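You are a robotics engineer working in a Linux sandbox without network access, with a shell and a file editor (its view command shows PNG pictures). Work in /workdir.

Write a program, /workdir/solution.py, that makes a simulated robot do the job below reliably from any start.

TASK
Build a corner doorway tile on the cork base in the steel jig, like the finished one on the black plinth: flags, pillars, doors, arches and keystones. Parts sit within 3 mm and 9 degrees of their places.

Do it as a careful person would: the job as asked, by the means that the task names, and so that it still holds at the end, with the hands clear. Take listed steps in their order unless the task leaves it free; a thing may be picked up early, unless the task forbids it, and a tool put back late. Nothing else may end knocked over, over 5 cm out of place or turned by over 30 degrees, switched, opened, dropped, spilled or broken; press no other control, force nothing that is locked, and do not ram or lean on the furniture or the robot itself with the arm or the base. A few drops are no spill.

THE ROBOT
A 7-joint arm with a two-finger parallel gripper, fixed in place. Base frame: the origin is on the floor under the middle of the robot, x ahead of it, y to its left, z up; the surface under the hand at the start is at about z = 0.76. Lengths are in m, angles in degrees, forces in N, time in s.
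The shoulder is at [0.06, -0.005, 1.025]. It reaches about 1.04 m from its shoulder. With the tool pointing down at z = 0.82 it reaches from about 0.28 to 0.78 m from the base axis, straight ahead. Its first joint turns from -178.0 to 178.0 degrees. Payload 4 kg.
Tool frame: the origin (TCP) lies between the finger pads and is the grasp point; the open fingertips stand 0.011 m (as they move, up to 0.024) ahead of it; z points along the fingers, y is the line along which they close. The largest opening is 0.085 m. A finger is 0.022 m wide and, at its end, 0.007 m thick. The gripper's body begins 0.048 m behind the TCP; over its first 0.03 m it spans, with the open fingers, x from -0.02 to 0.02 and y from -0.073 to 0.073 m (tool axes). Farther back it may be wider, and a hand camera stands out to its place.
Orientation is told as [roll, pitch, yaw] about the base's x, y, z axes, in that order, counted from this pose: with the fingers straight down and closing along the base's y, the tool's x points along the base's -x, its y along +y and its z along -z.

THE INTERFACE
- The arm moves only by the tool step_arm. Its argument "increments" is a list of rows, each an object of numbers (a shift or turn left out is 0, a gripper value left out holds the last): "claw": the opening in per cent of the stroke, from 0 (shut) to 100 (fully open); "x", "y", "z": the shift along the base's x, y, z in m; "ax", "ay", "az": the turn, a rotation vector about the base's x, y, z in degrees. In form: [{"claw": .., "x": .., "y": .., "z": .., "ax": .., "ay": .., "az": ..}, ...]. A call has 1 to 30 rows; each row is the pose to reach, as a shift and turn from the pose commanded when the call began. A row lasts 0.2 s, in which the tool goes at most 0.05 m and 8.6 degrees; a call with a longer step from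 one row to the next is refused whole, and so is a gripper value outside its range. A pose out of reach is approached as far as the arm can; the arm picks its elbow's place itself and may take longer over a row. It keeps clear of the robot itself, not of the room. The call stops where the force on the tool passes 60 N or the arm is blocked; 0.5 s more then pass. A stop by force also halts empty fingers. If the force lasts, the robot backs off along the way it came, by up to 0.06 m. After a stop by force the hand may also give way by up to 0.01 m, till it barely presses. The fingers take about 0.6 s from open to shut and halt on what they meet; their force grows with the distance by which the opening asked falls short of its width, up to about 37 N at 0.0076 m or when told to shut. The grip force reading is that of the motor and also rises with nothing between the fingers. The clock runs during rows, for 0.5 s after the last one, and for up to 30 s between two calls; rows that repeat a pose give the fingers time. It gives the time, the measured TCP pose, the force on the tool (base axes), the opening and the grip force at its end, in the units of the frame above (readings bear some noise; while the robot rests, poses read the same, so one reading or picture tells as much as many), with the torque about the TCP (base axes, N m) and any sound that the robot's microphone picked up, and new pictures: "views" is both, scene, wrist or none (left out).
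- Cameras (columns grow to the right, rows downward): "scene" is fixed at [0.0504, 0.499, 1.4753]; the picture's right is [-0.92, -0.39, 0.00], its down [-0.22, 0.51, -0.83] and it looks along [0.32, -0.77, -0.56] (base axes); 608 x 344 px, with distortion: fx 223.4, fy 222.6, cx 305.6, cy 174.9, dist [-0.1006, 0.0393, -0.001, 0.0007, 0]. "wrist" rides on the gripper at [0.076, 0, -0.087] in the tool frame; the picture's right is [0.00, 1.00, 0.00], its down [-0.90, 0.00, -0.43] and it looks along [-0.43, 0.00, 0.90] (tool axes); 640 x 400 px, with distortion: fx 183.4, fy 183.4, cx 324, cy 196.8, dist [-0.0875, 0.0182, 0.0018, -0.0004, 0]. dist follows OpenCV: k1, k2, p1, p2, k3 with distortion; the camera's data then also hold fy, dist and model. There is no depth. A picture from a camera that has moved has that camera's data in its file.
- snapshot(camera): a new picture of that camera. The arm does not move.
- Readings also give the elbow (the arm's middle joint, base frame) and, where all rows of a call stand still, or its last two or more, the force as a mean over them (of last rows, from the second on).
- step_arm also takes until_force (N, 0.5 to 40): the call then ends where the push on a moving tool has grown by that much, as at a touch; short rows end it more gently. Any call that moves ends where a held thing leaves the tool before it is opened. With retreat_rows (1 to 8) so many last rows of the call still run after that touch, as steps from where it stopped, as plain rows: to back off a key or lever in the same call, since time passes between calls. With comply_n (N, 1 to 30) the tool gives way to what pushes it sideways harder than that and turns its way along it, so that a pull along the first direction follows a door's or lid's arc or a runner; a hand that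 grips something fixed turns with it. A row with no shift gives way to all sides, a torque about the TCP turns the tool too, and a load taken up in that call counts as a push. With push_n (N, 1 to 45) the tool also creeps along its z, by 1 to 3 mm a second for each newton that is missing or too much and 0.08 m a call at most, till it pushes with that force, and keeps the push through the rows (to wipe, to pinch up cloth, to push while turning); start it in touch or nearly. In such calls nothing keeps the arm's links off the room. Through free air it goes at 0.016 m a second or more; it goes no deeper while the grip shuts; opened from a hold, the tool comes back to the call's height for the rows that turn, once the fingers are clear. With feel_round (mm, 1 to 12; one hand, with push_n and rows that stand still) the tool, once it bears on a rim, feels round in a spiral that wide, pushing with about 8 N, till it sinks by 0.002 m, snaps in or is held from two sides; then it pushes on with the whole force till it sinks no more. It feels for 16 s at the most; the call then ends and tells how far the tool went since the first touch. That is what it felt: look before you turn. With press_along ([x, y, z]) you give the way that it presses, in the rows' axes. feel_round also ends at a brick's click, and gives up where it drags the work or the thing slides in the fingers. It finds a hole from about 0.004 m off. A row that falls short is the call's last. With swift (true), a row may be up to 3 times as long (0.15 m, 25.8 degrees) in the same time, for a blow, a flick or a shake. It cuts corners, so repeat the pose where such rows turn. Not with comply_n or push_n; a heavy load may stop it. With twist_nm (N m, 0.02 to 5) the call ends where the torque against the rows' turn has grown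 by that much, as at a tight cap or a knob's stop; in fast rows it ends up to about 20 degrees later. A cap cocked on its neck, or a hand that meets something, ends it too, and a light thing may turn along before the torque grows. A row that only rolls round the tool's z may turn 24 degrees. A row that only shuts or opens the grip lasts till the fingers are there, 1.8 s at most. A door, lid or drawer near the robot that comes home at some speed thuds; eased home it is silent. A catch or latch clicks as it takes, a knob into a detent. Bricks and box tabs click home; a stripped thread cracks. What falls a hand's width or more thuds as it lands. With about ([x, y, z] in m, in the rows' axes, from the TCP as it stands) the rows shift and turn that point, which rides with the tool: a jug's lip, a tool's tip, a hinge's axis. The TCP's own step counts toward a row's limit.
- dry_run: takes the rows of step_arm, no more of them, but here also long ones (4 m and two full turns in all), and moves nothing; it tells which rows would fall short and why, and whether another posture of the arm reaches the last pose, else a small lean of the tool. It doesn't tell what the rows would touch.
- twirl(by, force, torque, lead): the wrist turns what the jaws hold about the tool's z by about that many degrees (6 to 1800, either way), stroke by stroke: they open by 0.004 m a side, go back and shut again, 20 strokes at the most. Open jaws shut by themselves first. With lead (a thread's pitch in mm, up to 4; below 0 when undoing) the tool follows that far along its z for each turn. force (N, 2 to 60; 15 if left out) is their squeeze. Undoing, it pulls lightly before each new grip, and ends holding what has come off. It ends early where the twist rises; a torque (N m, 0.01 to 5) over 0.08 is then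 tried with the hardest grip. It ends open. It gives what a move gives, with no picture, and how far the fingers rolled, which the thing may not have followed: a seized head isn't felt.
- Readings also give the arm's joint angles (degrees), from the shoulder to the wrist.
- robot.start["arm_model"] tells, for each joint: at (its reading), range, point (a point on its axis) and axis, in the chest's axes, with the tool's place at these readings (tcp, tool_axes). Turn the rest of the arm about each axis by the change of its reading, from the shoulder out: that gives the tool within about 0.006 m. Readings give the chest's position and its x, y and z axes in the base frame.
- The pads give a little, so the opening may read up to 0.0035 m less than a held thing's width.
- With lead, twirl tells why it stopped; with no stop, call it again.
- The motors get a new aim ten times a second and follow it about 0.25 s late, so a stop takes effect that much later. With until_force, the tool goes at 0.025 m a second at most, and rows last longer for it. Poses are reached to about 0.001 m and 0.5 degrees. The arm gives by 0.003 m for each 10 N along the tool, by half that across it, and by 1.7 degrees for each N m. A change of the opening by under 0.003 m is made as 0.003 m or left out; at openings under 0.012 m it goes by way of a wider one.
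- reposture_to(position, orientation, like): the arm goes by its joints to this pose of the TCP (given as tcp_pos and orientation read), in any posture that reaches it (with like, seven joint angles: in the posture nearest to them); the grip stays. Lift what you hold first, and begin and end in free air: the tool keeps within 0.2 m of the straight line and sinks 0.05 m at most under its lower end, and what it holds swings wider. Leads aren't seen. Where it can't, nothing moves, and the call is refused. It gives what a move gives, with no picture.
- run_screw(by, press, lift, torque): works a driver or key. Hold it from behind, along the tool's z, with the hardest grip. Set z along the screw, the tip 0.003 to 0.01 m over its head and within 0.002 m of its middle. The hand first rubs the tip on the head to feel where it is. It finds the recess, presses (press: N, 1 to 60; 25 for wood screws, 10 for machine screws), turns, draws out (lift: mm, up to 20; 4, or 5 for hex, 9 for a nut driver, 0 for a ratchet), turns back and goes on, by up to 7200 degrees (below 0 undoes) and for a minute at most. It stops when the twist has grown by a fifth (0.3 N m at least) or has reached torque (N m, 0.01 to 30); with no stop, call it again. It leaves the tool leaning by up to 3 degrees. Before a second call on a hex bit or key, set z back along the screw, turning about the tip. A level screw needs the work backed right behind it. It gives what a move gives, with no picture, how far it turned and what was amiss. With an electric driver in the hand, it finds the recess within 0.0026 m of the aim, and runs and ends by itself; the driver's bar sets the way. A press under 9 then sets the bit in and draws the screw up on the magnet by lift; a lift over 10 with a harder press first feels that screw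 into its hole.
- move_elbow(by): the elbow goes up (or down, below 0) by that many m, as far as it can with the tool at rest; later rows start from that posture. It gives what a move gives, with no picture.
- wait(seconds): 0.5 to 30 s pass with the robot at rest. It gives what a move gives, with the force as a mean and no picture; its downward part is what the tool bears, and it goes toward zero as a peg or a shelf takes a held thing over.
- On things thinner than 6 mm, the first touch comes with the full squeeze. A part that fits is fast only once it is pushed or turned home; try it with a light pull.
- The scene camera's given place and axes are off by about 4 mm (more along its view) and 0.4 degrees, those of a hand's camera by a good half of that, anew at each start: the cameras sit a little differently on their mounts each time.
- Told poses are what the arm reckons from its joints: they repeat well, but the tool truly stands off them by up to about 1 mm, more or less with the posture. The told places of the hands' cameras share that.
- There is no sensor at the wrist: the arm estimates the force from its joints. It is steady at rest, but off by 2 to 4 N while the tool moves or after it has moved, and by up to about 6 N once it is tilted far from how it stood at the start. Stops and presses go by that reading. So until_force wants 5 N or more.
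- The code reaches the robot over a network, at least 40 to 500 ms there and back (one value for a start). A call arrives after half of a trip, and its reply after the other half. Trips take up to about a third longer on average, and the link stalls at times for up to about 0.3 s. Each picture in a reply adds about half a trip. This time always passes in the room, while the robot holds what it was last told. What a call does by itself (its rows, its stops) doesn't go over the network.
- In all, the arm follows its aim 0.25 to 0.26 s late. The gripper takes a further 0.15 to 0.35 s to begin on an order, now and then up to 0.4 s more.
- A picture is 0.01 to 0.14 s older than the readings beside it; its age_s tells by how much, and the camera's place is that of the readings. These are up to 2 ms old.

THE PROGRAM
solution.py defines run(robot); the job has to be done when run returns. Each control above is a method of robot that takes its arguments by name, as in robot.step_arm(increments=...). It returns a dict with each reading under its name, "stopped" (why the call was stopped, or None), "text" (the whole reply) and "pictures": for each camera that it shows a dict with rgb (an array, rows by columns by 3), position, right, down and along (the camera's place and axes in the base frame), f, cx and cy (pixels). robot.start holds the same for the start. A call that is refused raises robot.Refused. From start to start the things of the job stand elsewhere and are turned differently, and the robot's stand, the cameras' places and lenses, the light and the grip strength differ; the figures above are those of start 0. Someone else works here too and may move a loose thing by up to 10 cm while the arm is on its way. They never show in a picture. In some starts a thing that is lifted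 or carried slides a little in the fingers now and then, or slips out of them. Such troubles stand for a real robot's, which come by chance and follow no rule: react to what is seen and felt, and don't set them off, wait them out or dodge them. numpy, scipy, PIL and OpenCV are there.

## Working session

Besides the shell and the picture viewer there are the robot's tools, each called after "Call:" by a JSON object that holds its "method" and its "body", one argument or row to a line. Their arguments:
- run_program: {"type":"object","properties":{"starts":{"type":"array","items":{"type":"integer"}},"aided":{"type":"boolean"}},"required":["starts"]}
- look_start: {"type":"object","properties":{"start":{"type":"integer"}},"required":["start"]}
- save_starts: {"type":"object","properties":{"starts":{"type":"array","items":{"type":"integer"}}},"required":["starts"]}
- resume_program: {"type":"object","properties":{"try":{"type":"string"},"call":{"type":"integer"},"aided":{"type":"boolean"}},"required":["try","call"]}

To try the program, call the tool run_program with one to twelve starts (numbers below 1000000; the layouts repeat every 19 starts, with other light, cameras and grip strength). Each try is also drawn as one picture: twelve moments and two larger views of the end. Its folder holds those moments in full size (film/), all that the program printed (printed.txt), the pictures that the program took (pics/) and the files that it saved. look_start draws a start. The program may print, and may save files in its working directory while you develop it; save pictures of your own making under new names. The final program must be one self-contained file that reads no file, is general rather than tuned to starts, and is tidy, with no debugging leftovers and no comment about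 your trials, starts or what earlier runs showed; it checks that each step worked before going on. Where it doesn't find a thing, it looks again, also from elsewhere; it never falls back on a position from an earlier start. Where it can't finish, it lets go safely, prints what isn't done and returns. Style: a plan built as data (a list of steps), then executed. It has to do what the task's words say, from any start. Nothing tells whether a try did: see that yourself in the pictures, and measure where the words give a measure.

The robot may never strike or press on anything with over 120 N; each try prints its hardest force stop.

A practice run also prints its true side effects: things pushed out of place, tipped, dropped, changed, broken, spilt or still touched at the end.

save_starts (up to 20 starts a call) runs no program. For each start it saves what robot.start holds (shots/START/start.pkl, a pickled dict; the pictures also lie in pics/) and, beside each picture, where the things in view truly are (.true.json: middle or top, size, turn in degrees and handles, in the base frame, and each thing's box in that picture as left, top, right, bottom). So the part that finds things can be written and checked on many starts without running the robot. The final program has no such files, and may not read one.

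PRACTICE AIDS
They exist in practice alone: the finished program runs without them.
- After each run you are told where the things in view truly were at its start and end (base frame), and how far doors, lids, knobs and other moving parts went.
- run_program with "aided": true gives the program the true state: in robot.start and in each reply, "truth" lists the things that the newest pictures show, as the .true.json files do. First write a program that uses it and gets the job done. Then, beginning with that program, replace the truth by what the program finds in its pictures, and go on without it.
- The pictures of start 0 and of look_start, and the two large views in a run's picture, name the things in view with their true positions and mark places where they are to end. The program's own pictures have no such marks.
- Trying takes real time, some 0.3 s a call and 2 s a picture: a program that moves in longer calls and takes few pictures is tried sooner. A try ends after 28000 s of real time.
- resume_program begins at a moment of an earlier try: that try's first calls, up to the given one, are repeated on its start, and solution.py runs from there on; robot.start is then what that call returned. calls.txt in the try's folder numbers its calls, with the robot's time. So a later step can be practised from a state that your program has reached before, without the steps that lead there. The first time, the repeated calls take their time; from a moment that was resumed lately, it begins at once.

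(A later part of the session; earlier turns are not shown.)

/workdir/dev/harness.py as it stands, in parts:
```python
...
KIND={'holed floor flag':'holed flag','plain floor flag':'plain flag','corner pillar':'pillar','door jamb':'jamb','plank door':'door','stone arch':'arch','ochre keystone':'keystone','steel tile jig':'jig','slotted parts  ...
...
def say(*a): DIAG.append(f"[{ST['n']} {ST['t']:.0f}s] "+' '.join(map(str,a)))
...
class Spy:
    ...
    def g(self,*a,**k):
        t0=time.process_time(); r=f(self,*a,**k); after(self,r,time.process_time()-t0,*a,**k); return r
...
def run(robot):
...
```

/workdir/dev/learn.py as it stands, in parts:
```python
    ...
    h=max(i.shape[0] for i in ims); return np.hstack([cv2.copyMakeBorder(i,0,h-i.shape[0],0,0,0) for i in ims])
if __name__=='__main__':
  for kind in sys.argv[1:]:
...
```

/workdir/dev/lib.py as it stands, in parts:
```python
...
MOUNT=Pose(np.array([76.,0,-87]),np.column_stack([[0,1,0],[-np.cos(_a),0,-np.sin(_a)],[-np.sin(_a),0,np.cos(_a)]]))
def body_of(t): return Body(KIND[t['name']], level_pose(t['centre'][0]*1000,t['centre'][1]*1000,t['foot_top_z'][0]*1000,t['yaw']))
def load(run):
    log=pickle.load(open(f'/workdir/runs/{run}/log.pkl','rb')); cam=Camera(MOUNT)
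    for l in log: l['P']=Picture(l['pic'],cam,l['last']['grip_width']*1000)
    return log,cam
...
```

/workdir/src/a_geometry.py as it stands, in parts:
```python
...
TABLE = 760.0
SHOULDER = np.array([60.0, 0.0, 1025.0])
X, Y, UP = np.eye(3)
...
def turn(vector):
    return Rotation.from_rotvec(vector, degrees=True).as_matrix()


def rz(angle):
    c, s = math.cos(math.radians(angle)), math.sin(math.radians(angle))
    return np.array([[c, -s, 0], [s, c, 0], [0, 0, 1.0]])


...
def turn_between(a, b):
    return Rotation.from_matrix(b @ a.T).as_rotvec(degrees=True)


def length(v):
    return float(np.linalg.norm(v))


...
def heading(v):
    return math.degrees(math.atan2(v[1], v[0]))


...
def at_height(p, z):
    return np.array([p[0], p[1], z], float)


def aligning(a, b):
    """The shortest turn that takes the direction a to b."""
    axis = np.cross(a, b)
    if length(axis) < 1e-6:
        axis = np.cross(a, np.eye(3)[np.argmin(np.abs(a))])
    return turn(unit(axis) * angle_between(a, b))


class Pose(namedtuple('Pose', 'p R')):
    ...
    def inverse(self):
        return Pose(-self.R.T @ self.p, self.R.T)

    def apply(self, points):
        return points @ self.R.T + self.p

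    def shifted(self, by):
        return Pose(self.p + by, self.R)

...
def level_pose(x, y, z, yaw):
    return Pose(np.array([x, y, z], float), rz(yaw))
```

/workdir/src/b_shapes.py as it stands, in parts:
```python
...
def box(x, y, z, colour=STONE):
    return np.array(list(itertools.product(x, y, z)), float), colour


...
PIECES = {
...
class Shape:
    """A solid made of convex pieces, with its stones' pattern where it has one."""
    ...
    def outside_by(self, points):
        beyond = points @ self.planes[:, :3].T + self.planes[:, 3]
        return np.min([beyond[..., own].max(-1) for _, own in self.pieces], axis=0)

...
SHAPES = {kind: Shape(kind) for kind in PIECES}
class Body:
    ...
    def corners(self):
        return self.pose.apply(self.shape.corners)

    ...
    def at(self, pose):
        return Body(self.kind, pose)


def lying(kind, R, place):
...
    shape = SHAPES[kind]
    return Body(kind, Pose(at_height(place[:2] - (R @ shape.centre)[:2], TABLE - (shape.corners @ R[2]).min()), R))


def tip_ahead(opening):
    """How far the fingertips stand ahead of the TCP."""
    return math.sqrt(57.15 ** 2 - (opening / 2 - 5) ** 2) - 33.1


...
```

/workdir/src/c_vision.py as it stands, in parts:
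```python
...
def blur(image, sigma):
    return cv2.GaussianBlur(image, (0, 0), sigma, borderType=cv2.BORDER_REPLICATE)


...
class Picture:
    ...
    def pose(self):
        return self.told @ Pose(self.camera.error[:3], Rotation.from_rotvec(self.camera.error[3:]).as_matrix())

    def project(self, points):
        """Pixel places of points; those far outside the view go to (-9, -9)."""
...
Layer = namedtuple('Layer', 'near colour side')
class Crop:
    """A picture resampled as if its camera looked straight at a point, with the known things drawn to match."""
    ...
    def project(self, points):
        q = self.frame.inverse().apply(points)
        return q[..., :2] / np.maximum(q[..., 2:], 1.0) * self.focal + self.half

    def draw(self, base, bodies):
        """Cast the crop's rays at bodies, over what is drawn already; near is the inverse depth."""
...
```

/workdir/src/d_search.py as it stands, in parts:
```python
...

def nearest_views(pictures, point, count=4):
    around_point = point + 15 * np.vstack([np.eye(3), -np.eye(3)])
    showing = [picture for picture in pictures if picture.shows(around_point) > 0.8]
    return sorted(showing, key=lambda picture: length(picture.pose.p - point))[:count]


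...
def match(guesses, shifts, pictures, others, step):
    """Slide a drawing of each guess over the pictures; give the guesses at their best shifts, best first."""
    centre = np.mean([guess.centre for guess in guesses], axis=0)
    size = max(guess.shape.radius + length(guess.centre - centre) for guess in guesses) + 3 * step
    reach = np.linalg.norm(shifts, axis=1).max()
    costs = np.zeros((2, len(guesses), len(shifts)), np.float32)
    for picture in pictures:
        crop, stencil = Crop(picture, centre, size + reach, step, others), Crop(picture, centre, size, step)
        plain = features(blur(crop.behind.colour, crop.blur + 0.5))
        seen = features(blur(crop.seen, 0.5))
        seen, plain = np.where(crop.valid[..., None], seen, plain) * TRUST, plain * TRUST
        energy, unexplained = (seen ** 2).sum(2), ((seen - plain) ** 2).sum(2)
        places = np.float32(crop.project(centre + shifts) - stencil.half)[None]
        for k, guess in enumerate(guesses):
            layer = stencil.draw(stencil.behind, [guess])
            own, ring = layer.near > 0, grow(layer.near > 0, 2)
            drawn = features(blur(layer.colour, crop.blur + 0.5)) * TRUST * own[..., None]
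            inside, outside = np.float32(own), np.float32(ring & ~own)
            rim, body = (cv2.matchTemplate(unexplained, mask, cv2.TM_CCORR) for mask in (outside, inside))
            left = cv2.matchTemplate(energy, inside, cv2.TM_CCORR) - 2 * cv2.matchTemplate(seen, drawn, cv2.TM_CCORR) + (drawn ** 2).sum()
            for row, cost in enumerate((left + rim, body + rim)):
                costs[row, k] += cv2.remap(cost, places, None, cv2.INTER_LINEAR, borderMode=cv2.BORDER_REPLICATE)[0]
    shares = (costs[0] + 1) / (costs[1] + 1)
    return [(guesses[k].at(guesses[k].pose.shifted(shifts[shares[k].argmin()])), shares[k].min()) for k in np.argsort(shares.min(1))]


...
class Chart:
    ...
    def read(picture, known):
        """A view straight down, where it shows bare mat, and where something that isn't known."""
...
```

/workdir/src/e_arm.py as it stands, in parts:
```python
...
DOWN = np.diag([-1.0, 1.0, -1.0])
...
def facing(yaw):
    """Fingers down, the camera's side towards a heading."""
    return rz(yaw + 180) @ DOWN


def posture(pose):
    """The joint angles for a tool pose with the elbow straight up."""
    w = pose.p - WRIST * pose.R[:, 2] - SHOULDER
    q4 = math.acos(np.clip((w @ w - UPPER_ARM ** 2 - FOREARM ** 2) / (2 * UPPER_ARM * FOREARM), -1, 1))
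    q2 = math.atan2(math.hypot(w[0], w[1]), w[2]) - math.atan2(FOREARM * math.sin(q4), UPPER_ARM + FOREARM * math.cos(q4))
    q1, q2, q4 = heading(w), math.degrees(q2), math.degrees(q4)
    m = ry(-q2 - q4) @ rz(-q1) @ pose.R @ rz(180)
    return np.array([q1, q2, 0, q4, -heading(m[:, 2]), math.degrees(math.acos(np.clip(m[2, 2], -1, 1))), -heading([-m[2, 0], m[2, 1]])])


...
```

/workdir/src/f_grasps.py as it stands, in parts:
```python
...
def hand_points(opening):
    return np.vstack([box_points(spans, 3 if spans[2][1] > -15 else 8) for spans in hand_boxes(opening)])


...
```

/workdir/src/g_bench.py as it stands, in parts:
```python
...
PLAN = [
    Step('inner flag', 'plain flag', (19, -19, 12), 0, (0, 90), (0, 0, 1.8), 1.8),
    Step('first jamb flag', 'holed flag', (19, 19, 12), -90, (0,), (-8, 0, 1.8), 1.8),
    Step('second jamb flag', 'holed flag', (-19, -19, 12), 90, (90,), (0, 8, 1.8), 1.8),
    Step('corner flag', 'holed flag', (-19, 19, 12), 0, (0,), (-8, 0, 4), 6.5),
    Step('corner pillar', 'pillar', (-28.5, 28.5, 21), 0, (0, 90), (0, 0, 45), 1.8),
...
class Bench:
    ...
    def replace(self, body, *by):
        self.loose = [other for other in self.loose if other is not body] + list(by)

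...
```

```bash
cd /workdir; python3 - <<'E'
s=open('src/d_search.py').read()
s=s.replace("""        places = np.float32(crop.project(centre + shifts) - stencil.half)[None]
""","""        places = (crop.project(centre + shifts) - stencil.half).T[::-1]
""")
s=s.replace("cv2.remap(cost, places, None, cv2.INTER_LINEAR, borderMode=cv2.BORDER_REPLICATE)[0]","ndimage.map_coordinates(cost, places, order=1, mode='nearest')")
open('src/d_search.py','w').write(s)
E
cat > dev/fake.py <<'E'
"""A kinematic stand-in for the robot, for finding logic errors.  fake.py RUN [drop calls...]"""
import sys,os,glob,pickle
os.environ['REPLAY']='1'
for f in sorted(glob.glob('/workdir/src/*.py'))+['/workdir/dev/harness.py']: exec(compile(open(f).read(),f,'exec'))
_a=np.radians(25.5)
MOUNT=Pose(np.array([76.,0,-87]),np.column_stack([[0,1,0],[-np.cos(_a),0,-np.sin(_a)],[-np.sin(_a),0,np.cos(_a)]]))
K=np.array([[183.4,0,324],[0,183.4,196.8],[0,0,1]]); DIST=[-0.0875,0.0182,0.0018,-0.0004,0]
uv=np.stack(np.meshgrid(np.arange(640),np.arange(400)),-1).reshape(-1,1,2).astype(np.float32)
RAYS=cv2.undistortPointsIter(uv,K,np.array(DIST),None,None,(3,50,1e-6)).reshape(400,640,2)
class Fake:
    class Refused(Exception): pass
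    def __init__(s,log,drops,seed=0):
        T={(t['name'],tuple(t['centre'])):t for l in log for t in l['truth']}.values(); s.B=[]; s.drops=drops; s.rng=np.random.default_rng(seed)
        for t in T:
            k=KIND.get(t['name'])
            if k is None:
                if 'size' not in t: continue
                a,b,c=np.array(t['size'])*500; k=t['name']; PIECES['holder'],old=[box((-a,a),(-b,b),(0,2*c),(1.6,.6))],PIECES['holder']; SHAPES[k]=Shape('holder'); PIECES['holder']=old
            s.B.append(Body(k,level_pose(t['centre'][0]*1000,t['centre'][1]*1000,t['foot_top_z'][0]*1000,t['yaw'])))
        s.jig=[b for b in s.B if b.kind=='jig'][0]; s.held=None; s.w=85; s.t=0; s.grips=0
        az=heading(s.jig.centre-SHOULDER)+25; s.pose=Pose(at_height(SHOULDER+rz(az)@X*420,1060),facing(az+100)); s.start=s.reply(pic=True)
    def reply(s,stopped=None,pic=False):
        r=dict(stopped=stopped,time_s=s.t,tcp_pos=(s.pose.p/1000).tolist(),orientation=Rotation.from_matrix(s.pose.R@DOWN).as_euler('xyz',degrees=True).tolist(),grip_width=s.w/1000); r['joint angles']=posture(s.pose).tolist()
        if pic:
            eye=s.pose@MOUNT; c=Crop.__new__(Crop); c.frame=eye; c.focal=200; c.half=480; c.slopes=np.arange(-480,481,dtype=np.float32)/200
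            c.rays=np.stack(np.broadcast_arrays(c.slopes,c.slopes[:,None],np.float32(1)),-1); size=(961,961)
            B=[b for b in s.B+([s.held.at(s.pose@s.held.pose)] if s.held else []) if eye.inverse().apply(b.corners)[:,2].min()>5]
            d=c.rays@eye.R.T; g=s.jig.pose.inverse().apply(eye.p+d*((TABLE-eye.p[2])/np.minimum(d[...,2:],-1e-3)))
            col=np.where(((g[...,1]>-200)&(g[...,1]<380)&(g[...,0]>-480))[...,None],np.float32(MAT),np.float32((1.1,.5)))
            im=c.draw(Layer(np.zeros(size,np.float32),col,np.zeros(size,int)),B).colour
            im=cv2.remap(blur(im,.7),np.float32(RAYS*200+480),None,cv2.INTER_LINEAR)
            rgb=np.dstack([im[...,0]+im[...,1]/2,im[...,0],im[...,0]-im[...,1]/2])*[70,76,88]+s.rng.normal(0,1.5,(400,640,3))
            r['pictures']={'wrist':dict(rgb=np.clip(rgb,0,255).astype(np.uint8),position=eye.p/1000,right=eye.R[:,0],down=eye.R[:,1],along=eye.R[:,2],f=183.4,fy=183.4,cx=324,cy=196.8,dist=DIST)}
        return r
    def snapshot(s,camera): return s.reply(pic=True)
    def reposture_to(s,position,orientation,like):
        s.pose=Pose(np.array(position)*1000,Rotation.from_euler('xyz',orientation,degrees=True).as_matrix()@DOWN); return s.reply()
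    def floor(s,b):
        for st in PLAN:
            seat=s.jig.pose@level_pose(*st.place,st.yaw)
            if st.kind==b.kind and length((seat.p-b.pose.p)[:2])<3 and abs(seat.p[2]-b.pose.p[2])<10: return seat.p[2]
        return TABLE
    def step_arm(s,increments,until_force=None,**kw):
        assert 1<=len(increments)<=30; p0=s.pose
        for r in increments:
            new=Pose(p0.p+[r.get(k,0)*1000 for k in 'xyz'],turn([r.get(k,0) for k in('ax','ay','az')])@p0.R); s.t+=.2
            assert length(new.p-s.pose.p)<=50 and length(turn_between(s.pose.R,new.R))<=8.6
            q=posture(new)
            if not(3<q[3]<145 and abs(q[5])<117 and abs(q[6])<175): say('LIMIT',q)
            down=new.p[2]<s.pose.p[2]; s.pose=new
            pts=s.pose.apply(hand_points(round(s.w)))
            if s.held: pts=np.vstack([pts,(s.pose@s.held.pose).apply(s.held.shape.skin[::9])])
            for b in s.B:
                m=pts[np.linalg.norm(pts-b.centre,axis=1)<b.shape.radius]
                if len(m) and not until_force and b.shape.outside_by(b.pose.inverse().apply(m)).min()<-1 and b.kind!='jig' and not (s.held and b.kind=='holder'): say('HIT',b.kind,s.pose.p)
            if s.held:
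                b=s.held.at(s.pose@s.held.pose); gap=b.corners[:,2].min()-s.floor(b)
                if gap<0 and down: s.pose=s.pose.shifted(-gap*UP); return s.reply('the force on the tool changed')
                if s.grips in s.drops and gap>11:
                    s.drops.remove(s.grips); s.held=None; s.w=0
                    for _ in range(200):
                        n=lying(b.kind,rz(s.rng.uniform(0,360))@aligning(b.shape.rests[s.rng.integers(1,len(b.shape.rests))],UP),b.centre+s.rng.normal(0,40,3))
                        if all(o.shape.outside_by(o.pose.inverse().apply(n.pose.apply(n.shape.skin[::9]))).min()>2 for o in s.B) and s.jig.pose.inverse().apply(n.centre)[1]>-170: break
                    s.B.append(n); say('DROPPED',n.kind,s.jig.pose.inverse().apply(n.centre),n.pose.R[2]); return s.reply('the held thing left the tool')
            if 'claw' in r:
                w=r['claw']*.85
                if s.held and w>s.w+1:
                    b=s.held.at(s.pose@s.held.pose); up=max(b.shape.rests,key=lambda u:u@b.pose.R[2]); n=lying(b.kind,aligning(b.pose.R@up,UP)@b.pose.R,b.centre)
                    s.B.append(n.at(n.pose.shifted((s.floor(b)-TABLE)*UP))); s.held=None
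                elif not s.held and w<s.w:
                    for b in s.B:
                        if b.shape.rests[1:]:
                            h=s.pose.inverse()@b.pose; k=h.apply(b.shape.skin); k=k[(abs(k[:,0])<11)&(k[:,2]<tip_ahead(np.ptp(k[:,1])/2))&(k[:,2]>-20)]
                            if len(k) and np.abs(k[:,1]).max()<s.w/2+.5 and np.ptp(k[:,1])>w:
                                w=np.ptp(k[:,1]); s.held=b.at(h.shifted(-Y*(k[:,1].max()+k[:,1].min())/2)); s.B.remove(b); s.grips+=1; break
                s.w=w
        return s.reply()
if __name__=='__main__':
    log=pickle.load(open(glob.glob(f'/workdir/runs/01[12]_start{sys.argv[1]}/log.pkl')[-1],'rb'))
    run(Fake(log,[int(x) for x in sys.argv[2:]],int(sys.argv[1]))); open(f'/tmp/fake{sys.argv[1]}.txt','w').write('\n'.join(DIAG)+'\n')
E
export OMP_NUM_THREADS=1 OPENBLAS_NUM_THREADS=1; timeout 550 python3 dev/fake.py 107 2>&1 | tail -25; head -c 5000 /tmp/fake107.txt
```

```text
[246] first door: the door is not in the fingers as it should be
Traceback (most recent call last):
  File "/workdir/dev/harness.py", line 80, in run
    try: _run(Spy(robot))
         ~~~~^^^^^^^^^^^^
  File "/workdir/src/h_job.py", line 336, in run
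    job.build()
    ~~~~~~~~~^^
  File "/workdir/src/h_job.py", line 324, in build
    self.survey()
    ~~~~~~~~~~~^^
  File "/workdir/dev/harness.py", line 33, in g
    t0=time.process_time(); r=f(self,*a,**k); after(self,r,time.process_time()-t0,*a,**k); return r
                              ~^^^^^^^^^^^^^
  File "/workdir/src/h_job.py", line 79, in survey
    bench.review(pictures)
    ~~~~~~~~~~~~^^^^^^^^^^
  File "/workdir/src/g_bench.py", line 102, in review
    self.replace(body, *[found.body] * is_sure(found, 0.1))
                        ~~~~~~~~~~~~~^~~~~~~~~~~~~~~~~~~~~
TypeError: can't multiply sequence by non-int of type 'numpy.bool'

calls 278 sim 237s real 92s cpu 94s feels 0
[50 30s]     id arch q 0.94 g 9779 [-194. -119.   13.] [0. 0. 1.]
[50 30s]     id holed flag q 0.96 g 8019 [-125. -115.    4.] [0. 0. 1.]
[50 30s]     id keystone q 0.97 g 5311 [-182.   -3.    8.] [0. 0. 1.]
[50 30s]     id jamb q 0.94 g 3798 [-59. -93.  28.] [0. 0. 1.]
[50 30s]     id plain flag q 0.96 g 7716 [-104.   73.    4.] [0. 0. 1.]
[50 30s]     id keystone q 0.96 g 5391 [-205.   90.    8.] [0. 0. 1.]
[50 30s]     id holed flag q 0.96 g 8464 [  37. -126.    4.] [0. 0. 1.]
[50 30s]     id holder q 0.66 g 25631 [-361.  114.    9.] [0. 0. 1.]
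[50 30s]     id pillar q 0.86 g 5135 [ 107. -105.   38.] [0. 0. 1.]
[50 30s]     id arch q 0.95 g 9638 [136.  -3.  13.] [0. 0. 1.]
[50 30s]     id holed flag q 0.96 g 6930 [ 160. -131.    4.] [0. 0. 1.]
[50 30s]     id jamb q 0.94 g 3673 [306.  -6.  28.] [0. 0. 1.]
[50 30s]     id door q 0.53 g 5481 [-223.  248.    3.] [ 0. -1.  0.]
[50 30s]     id door q 0.55 g 10660 [342. 107.   3.] [ 0. -1.  0.]
[50 30s] survey 42s cpu missing [] built 0 cam [ 0.   0.   0.1  0.  -0.   0. ] 0.80 [('arc', -194, -119, 13, 0), ('hol', -125, -115, 4, 0), ('key', -182, -3, 8, 0), ('jam', -59, -93, 28, 0), ('pla', -104, 73, 4, 0), ('key', -205, 90, 8, 0), ('hol', 37, -126, 4, 0), ('hol', -361, 114, 9, 0), ('pil', 107, -105, 38, 0), ('arc', 136, -3, 13, 0), ('hol', 160, -131, 4, 0), ('jam', 306, -6, 28, 0), ('doo', -223, 248, 3, 90), ('doo', 342, 107, 3, 90)]
[50 30s] == inner flag 0.0s at [-104.   73.    4.] r 537 up [0. 0. 1.] slack 7 direct
[54 37s]   examine q 0.96 moved [0. 0. 0.] 0.1 
[57 38s]   took w 36.4 hold-nominal [ 0.  0. -0.]
[59 42s]   jig q 0.97 [ 0.  -0.  -0.1] -0.0 z -0.1
[59 42s]   hold q 0.94 [-0.2  0.3] 0.0 to seat [-0.1  0.1 25. ] 
[62 43s]   jig q 0.97 [ 0.1 -0.1  0.1] 0.0 z 0.1
[62 43s]   hold q 0.95 [ 0.1 -0.1] -0.2 to seat [ 0.   0.  -0.3] 
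[69 50s]   jig q 0.97 [-0.   0.1 -0.2] -0.0 z -0.1
[69 50s]   sits inner flag q 0.96 [-0.   0.2  0. ] 0.2 
[72 52s] == first jamb flag 0.3s at [  37. -126.    4.] r 310 up [0. 0. 1.] slack 7 turn: close [1. 0. 0.] slants 10 10 -> up [0. 0. 1.] at [-113.  124.    4.]
[76 55s]   examine q 0.96 moved [-0. -0.  0.] 0.1 
[79 56s]   took w 36.4 hold-nominal [0. 0. 0.]
[81 62s]   hold q 0.96 [-0.1  0.3] 0.3 to seat [168.   18.7  -0. ] 
[85 63s] == first jamb flag 0.0s at [-113.  124.    4.] r 589 up [0. 0. 1.] slack 7 direct
[91 73s]   examine q 0.94 moved [-0.   0.2  0. ] 0.2 
[94 75s]   took w 36.4 hold-nominal [-0. -0. -0.]
[96 80s]   jig q 0.97 [-0.  -0.   0.1] 0.0 z -0.0
[96 80s]   hold q 0.95 [ 1.3 -1.4] 1.0 to seat [ 0.9 -0.9 34.3] 
[99 81s]   jig q 0.96 [-0.  0.  0.] -0.0 z -0.0
[99 81s]   hold q 0.96 [-0.3  0.2] 0.1 to seat [-0.2  0.2  1.5] 
[105 88s]   jig q 0.94 [ 0.   0.  -0.3] -0.0 z -0.3
[105 88s]   sits first jamb flag q 0.96 [-0.  -1.2  0.2] 0.2 
[107 89s] == second jamb flag 0.0s at [-125. -115.    4.] r 377 up [0. 0. 1.] slack 7 direct
[111 93s]   examine q 0.95 moved [0. 0. 0.] 0.1 
[114 94s]   took w 36.4 hold-nominal [ 0.  0. -0.]
[116 97s]   jig q 0.93 [-0.   0.1 -0.1] 0.1 z -0.4
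[116 97s]   hold q 0.95 [-0.6  0.7] -0.4 to seat [ 0.5  0.3 32.4] 
[119 98s]   jig q 0.94 [ 0.  -0.1  0.1] -0.2 z -0.3
[119 98s]   hold q 0.96 [ 0.6 -0.9] -0.3 to seat [-0.5 -0.4  0.5] 
[126 102s]   jig q 0.93 [-0.1 -0.1  0. ] 0.2 z -0.2
[126 102s]   sits second jamb flag q 0.94 [ 0.4 -0.1  0.2] 0.5 
[128 105s] == corner flag 0.3s at [ 160. -132.    4.] r 312 up [0. 0. 1.] slack 7 turn: close [1. 0. 0.] slants 10 10 -> up [0. 0. 1.] at [351. -91.   4.]
[133 110s]   examine q 0.96 moved [-0.1 -0.   0. ] 0.0 
[136 111s]   took w 36.4 hold-nominal [-0.  0.  0.]
[138 114s]   hold q 0.96 [-0.1  0.1] 0.3 to seat [-338.8 -183.9    0.2] 
[142 115s] == corner flag 0.0s at [351. -91.   4.] r 438 up [0. 0. 1.] slack 7 direct
[146 120s]   examine q 0.95 moved [-0. -0.  0.] 0.0 
[149 120s]   took w 36.4 hold-nominal [0. 0. 0.]
[151 126s]   jig q 0.92 [-0.   0.1 -0.2] -0.1 z -0.4
[151 126s]   hold q 0.96 [ 0.1 -0.1] -0.3 to seat [-0.  -0.1 33.3] 
[154 128s]   jig q 0.92 [0.  0.1 0.1] 0.0 z -0.3
[154 128s]   hold q 0.95 [-0.2  0.3] -0.0 to seat [0.1 0.  0.2] 
[154 128s] HIT holed flag [ 453.6 -245.2  798.5]
[161 132s]   jig q 0.92 [ 0.  -0.1  0. ] -0.1 z -0.3
[161 132s]   sits corner flag q 0.94 [-0.  -0.   0.2] 0.8 
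[163 135s] == corner pillar 0.0s at [ 107. -105.   38.] r 329 up [0. 0. 1.] slack 7 direct
[167 138s]   examine q 0.92 moved [0.  0.1 0. ] 0.1 
[170 140s]   took w 18.4 hold-nominal [-0.  0. -0.]
[172 143s]   jig q 0.93 [0.1 0.1 0.4] -0.1 z 0.1
[172 143s]   hold q 0.94 [-0.1  0.7] 0.5 to seat [-0.2  0.1 22.9] 
[175 145s]   jig q 0.92 [0.  0.  0.1] -0.0 z 0.2
[175 145s]   hold q 0.93 [-0.1 -0. ] -0.3 to seat [-0.1  0.1 -0.8] 
[181 152s]   jig q 0.92 [-0.  -0.2 -0.3] 0.2 z -0.1
[181 152s]   sits corner pillar q 0.88 [-0.   0.1 -0. ] 0.3 
[183 152s] == first jamb 0.0s at [-59. -93.  28.] r 366 up [0. 0. 1.] slack 7 direct
[187 156s]   examine q 0.92 moved [0.  0.1 0. ] 0.1 
[190 158s]   took w 18.4 hold-nominal [ 0.  0. -0.]
[192 164s]   
```

```bash
cd /workdir; wc -l src/*.py dev/*.py; cat src/a_geometry.py src/b_shapes.py
```

```text
    92 src/a_geometry.py
   158 src/b_shapes.py
   234 src/c_vision.py
   168 src/d_search.py
   118 src/e_arm.py
   142 src/f_grasps.py
   145 src/g_bench.py
   346 src/h_job.py
   107 src/y_patterns.py
    73 dev/base.py
    20 dev/collect.py
    15 dev/ex1.py
    21 dev/ex2.py
    26 dev/ex3.py
    67 dev/ex4.py
    40 dev/ex5.py
    51 dev/ex6.py
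    87 dev/ex7.py
    62 dev/ex8.py
    57 dev/ex9.py
    80 dev/fake.py
    85 dev/harness.py
     7 dev/layouts.py
    63 dev/learn.py
    32 dev/lib.py
    85 dev/motion.py
    35 dev/pack.py
    60 dev/sheet.py
  2476 total
import base64
import bz2
import functools
import itertools
import math
from collections import Counter, namedtuple

import cv2
import numpy as np
from scipy import ndimage
from scipy.spatial import ConvexHull, cKDTree
from scipy.spatial.transform import Rotation

TABLE = 760.0
SHOULDER = np.array([60.0, 0.0, 1025.0])
X, Y, UP = np.eye(3)
FLAT = np.array([1.0, 1.0, 0.0])


# ---------------------------------------------------------------- geometry

def turn(vector):
    return Rotation.from_rotvec(vector, degrees=True).as_matrix()


def rz(angle):
    c, s = math.cos(math.radians(angle)), math.sin(math.radians(angle))
    return np.array([[c, -s, 0], [s, c, 0], [0, 0, 1.0]])


def ry(angle):
    c, s = math.cos(math.radians(angle)), math.sin(math.radians(angle))
    return np.array([[c, 0, s], [0, 1.0, 0], [-s, 0, c]])


def turn_between(a, b):
    return Rotation.from_matrix(b @ a.T).as_rotvec(degrees=True)


def length(v):
    return float(np.linalg.norm(v))


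def unit(v):
    return v / length(v)


def heading(v):
    return math.degrees(math.atan2(v[1], v[0]))


def angle_between(a, b):
    return math.degrees(math.atan2(length(np.cross(a, b)), a @ b))


def wrap(angle, period=360.0):
    return (angle + period / 2) % period - period / 2


def at_height(p, z):
    return np.array([p[0], p[1], z], float)


def aligning(a, b):
    """The shortest turn that takes the direction a to b."""
    axis = np.cross(a, b)
    if length(axis) < 1e-6:
        axis = np.cross(a, np.eye(3)[np.argmin(np.abs(a))])
    return turn(unit(axis) * angle_between(a, b))


class Pose(namedtuple('Pose', 'p R')):
    def __matmul__(self, other):
        return Pose(self.p + self.R @ other.p, self.R @ other.R)

    def inverse(self):
        return Pose(-self.R.T @ self.p, self.R.T)

    def apply(self, points):
        return points @ self.R.T + self.p

    def shifted(self, by):
        return Pose(self.p + by, self.R)

    def twisted(self, twist, about):
        """Shifted by twist[:3] and turned by twist[3:] (radians) about a point."""
        R = Rotation.from_rotvec(twist[3:]).as_matrix()
        return Pose(about + twist[:3] + R @ (self.p - about), R @ self.R)


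def level_pose(x, y, z, yaw):
    return Pose(np.array([x, y, z], float), rz(yaw))


# ---------------------------------------------------------------- the things
# Colours are (brightness, warmth), both counted in the brightness of the mat.

MAT, STONE, OCHRE, CREAM = (1.0, 0.0), (1.9, 0.27), (1.6, 1.3), (2.3, 0.65)
STEEL, BLACK, CORK, BEECH, OAK = (2.4, 0.37), (0.5, 0.1), (1.65, 1.15), (1.5, 0.93), (0.7, 0.4)


def box(x, y, z, colour=STONE):
    return np.array(list(itertools.product(x, y, z)), float), colour


def prism(outline, half_depth, colour=STONE):
    return np.array([(x, y, z) for x, z in outline for y in (-half_depth, half_depth)], float), colour


def peg(x, y, foot, top, colour=CREAM):
    rings = ((3.1, foot), (3.1, top - 3), (2.2, top))
    return np.array([(x + a * r, y + b * r, z) for r, z in rings for a in (-1, 1) for b in (-1, 1)]), colour


def stud(x, y, foot, top):
    return np.array([(x, y, z) + rz(a) @ X * 2.9 for a in range(0, 360, 45) for z in (foot, top)]), STEEL


def around(*pieces):
    return [(corners @ rz(a).T, colour) for corners, colour in pieces for a in (0, 90, 180, 270)]


PIECES = {
    'plain flag': [box((-18.2, 18.2), (-18.2, 18.2), (0, 7.4))],
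    'holed flag': [box((-18.2, 18.2), (-18.2, 18.2), (0, 7.4))],
    'pillar': [box((-9.2, 5.6), (-5.6, 9.2), (0, 75.2)), box((5.6, 9.2), (4.2, 9.2), (0, 75.2)),
               box((-9.2, -4.2), (-9.2, -5.6), (0, 75.2)), box((4.2, 9.2), (-9.2, -4.2), (0, 75.2))],
    'jamb': [box((-5.6, 9.2), (-9.2, 9.2), (0, 47.2)), box((-9.2, -5.6), (4.2, 9.2), (0, 47.2)),
             box((-9.2, -5.6), (-9.2, -4.2), (0, 47.2)), peg(0, 0, 47.2, 55.6)],
    'door': [box((-21.8, 21.8), (-2.8, 2.8), (0, 46.6), OAK),
             prism([(-19, 46.6), (19, 46.6), (13, 54.7), (5, 58.9), (-5, 58.9), (-13, 54.7)], 2.8, OAK)],
    'arch': [prism([(-26.5, 1.5), (-14.3, 12.3), (-17, 26.8), (-26.5, 26.8)], 9.2),
             prism([(-1.7, 12.3), (11.5, 0), (29.5, 0), (29.5, 26.8), (1, 26.8)], 9.2),
             box((-14.5, -1.5), (-9.2, 9.2), (12.3, 16)), box((-30, -26.5), (-2.9, 2.9), (0, 26.8))],
    'keystone': [prism([(-5.7, 0), (5.7, 0), (8.4, 15.9), (-8.4, 15.9)], 10.2, OCHRE)],
    'holder': [box((-30, 30), (-17.3, 17.3), (0, 18.8), BEECH), box((-30, 30), (24.7, 43), (0, 18.8), BEECH),
               box((-30, 30), (-43, -24.7), (0, 18.8), BEECH), box((-29, 29), (-25, 25), (0, 5), BLACK)],
    'jig': [box((-59.9, 59.9), (-59.9, 59.9), (0, 6.4), STEEL), box((-38, 38), (-38, 38), (6.4, 12), CORK),
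            *around(box((38, 49.8), (-13.8, 13.8), (6.4, 9.6), BLACK), stud(45, 0, 9.6, 10.9)),
            peg(-28.5, 28.5, 12, 33), peg(28.5, 28.5, 12, 33), peg(-28.5, -28.5, 12, 33), peg(19, -19, 12, 16.6)],
}


class Shape:
    """A solid made of convex pieces, with its stones' pattern where it has one."""

    def __init__(self, kind):
        self.pieces, sides, planes, colours, side_of = [], {}, [], [], []
        for corners, colour in PIECES[kind]:
            own = np.unique(ConvexHull(corners).equations.round(4) + 0.0, axis=0)
            self.pieces.append((corners, slice(len(planes), len(planes) + len(own))))
            for plane in own:
                planes.append(plane)
                colours.append(colour)
                side_of.append(sides.setdefault((colour, *plane[:3].round()), len(sides)))
        self.planes, self.colours, self.side_of = np.array(planes), np.float32(colours), np.array(side_of)
        self.corners = np.vstack([corners for corners, _ in self.pieces])
        self.low, self.high = self.corners.min(0), self.corners.max(0)
        self.centre = (self.low + self.high) / 2
        self.radius = np.linalg.norm(self.corners - self.centre, axis=1).max()
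        self.pattern, self.rests = None, [UP]
        if kind not in ('jig', 'holder'):
            counts = np.round(self.high - self.low).astype(int) + 1
            self.pitch = (self.high - self.low) / (counts - 1)
            grid = self.low + self.pitch * np.moveaxis(np.indices(counts), 0, -1)
            inside = self.outside_by(grid) < 0.5
            self.shell = inside & ~ndimage.binary_erosion(inside)
            self.skin = grid[self.shell]
            self.balance = grid[inside].mean(0)
            self.rests += [up for up in self.steady_faces() if angle_between(up, UP) > 5]

    def steady_faces(self):
        """The directions that point up in each of the ways that the solid can lie."""
        for plane in np.unique(ConvexHull(self.corners).equations.round(3) + 0.0, axis=0):
            up = -unit(plane[:3])
            corners = (self.corners - self.balance) @ aligning(up, UP).T
            low = corners[:, 2].min()
            foot = ConvexHull(corners[corners[:, 2] < low + 0.2, :2])
            if foot.equations[:, 2].max() < 0.11 * low:
                yield up

    def outside_by(self, points):
        beyond = points @ self.planes[:, :3].T + self.planes[:, 3]
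        return np.min([beyond[..., own].max(-1) for _, own in self.pieces], axis=0)

    def paint(self, colours):
        """Spread one colour for each point of the skin over a grid of half the pitch."""
        volume = np.zeros(self.shell.shape + (2,), np.float32)
        volume[self.shell] = colours
        volume = volume[tuple(ndimage.distance_transform_edt(~self.shell, return_distances=False, return_indices=True))]
        self.pattern = ndimage.zoom(volume, [(2 * n - 1) / n for n in self.shell.shape] + [1], order=1)

    def colour_at(self, points, faces):
        if self.pattern is None:
            return self.colours[faces]
        cells = np.clip(np.rint(2 * (points - self.low) / self.pitch).astype(int), 0, np.array(self.pattern.shape[:3]) - 1)
        return self.pattern[tuple(cells.T)]


SHAPES = {kind: Shape(kind) for kind in PIECES}


class Body:
    def __init__(self, kind, pose):
        self.kind, self.shape, self.pose = kind, SHAPES[kind], pose

    @property
    def centre(self):
        return self.pose.apply(self.shape.centre)

    @property
    def corners(self):
        return self.pose.apply(self.shape.corners)

    @property
    def tilt(self):
        return angle_between(self.pose.R[:, 2], UP)

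    def at(self, pose):
        return Body(self.kind, pose)


def lying(kind, R, place):
    """A body of this attitude on the table, its middle over a place."""
    shape = SHAPES[kind]
    return Body(kind, Pose(at_height(place[:2] - (R @ shape.centre)[:2], TABLE - (shape.corners @ R[2]).min()), R))


def tip_ahead(opening):
    """How far the fingertips stand ahead of the TCP."""
    return math.sqrt(57.15 ** 2 - (opening / 2 - 5) ** 2) - 33.1


def hand_boxes(opening):
    """The hand as boxes in the tool's frame: fingers, linkage and palm, then camera and wrist."""
    h, t = opening / 2, tip_ahead(opening)
    finger = [((-11, 11), (h, h + 7.5), (t - 20, t)), ((-12, 12), (h, h + 14), (t - 38, t - 20)),
              ((-19, 19), (min(h, 8), h + 32), (t - 62, t - 38))]
    rest = [((-20, 20), (-73, 73), (-95, t - 62)), ((-38, 38), (-46, 46), (-160, -78)),
            ((38, 106), (-23, 23), (-135, -76)), ((-48, 100), (-48, 48), (-310, -150))]
    return finger + [(x, (-y[1], -y[0]), z) for x, y, z in finger] + rest


def box_points(spans, pitch):
    """Points all over the faces of a box."""
    axes = [np.linspace(a, b, 2 + int((b - a) / pitch)) for a, b in spans]
    grid = np.stack(np.meshgrid(*axes, indexing='ij'), -1)
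    shell = np.ones(grid.shape[:3], bool)
    shell[1:-1, 1:-1, 1:-1] = False
    return grid[shell]
```

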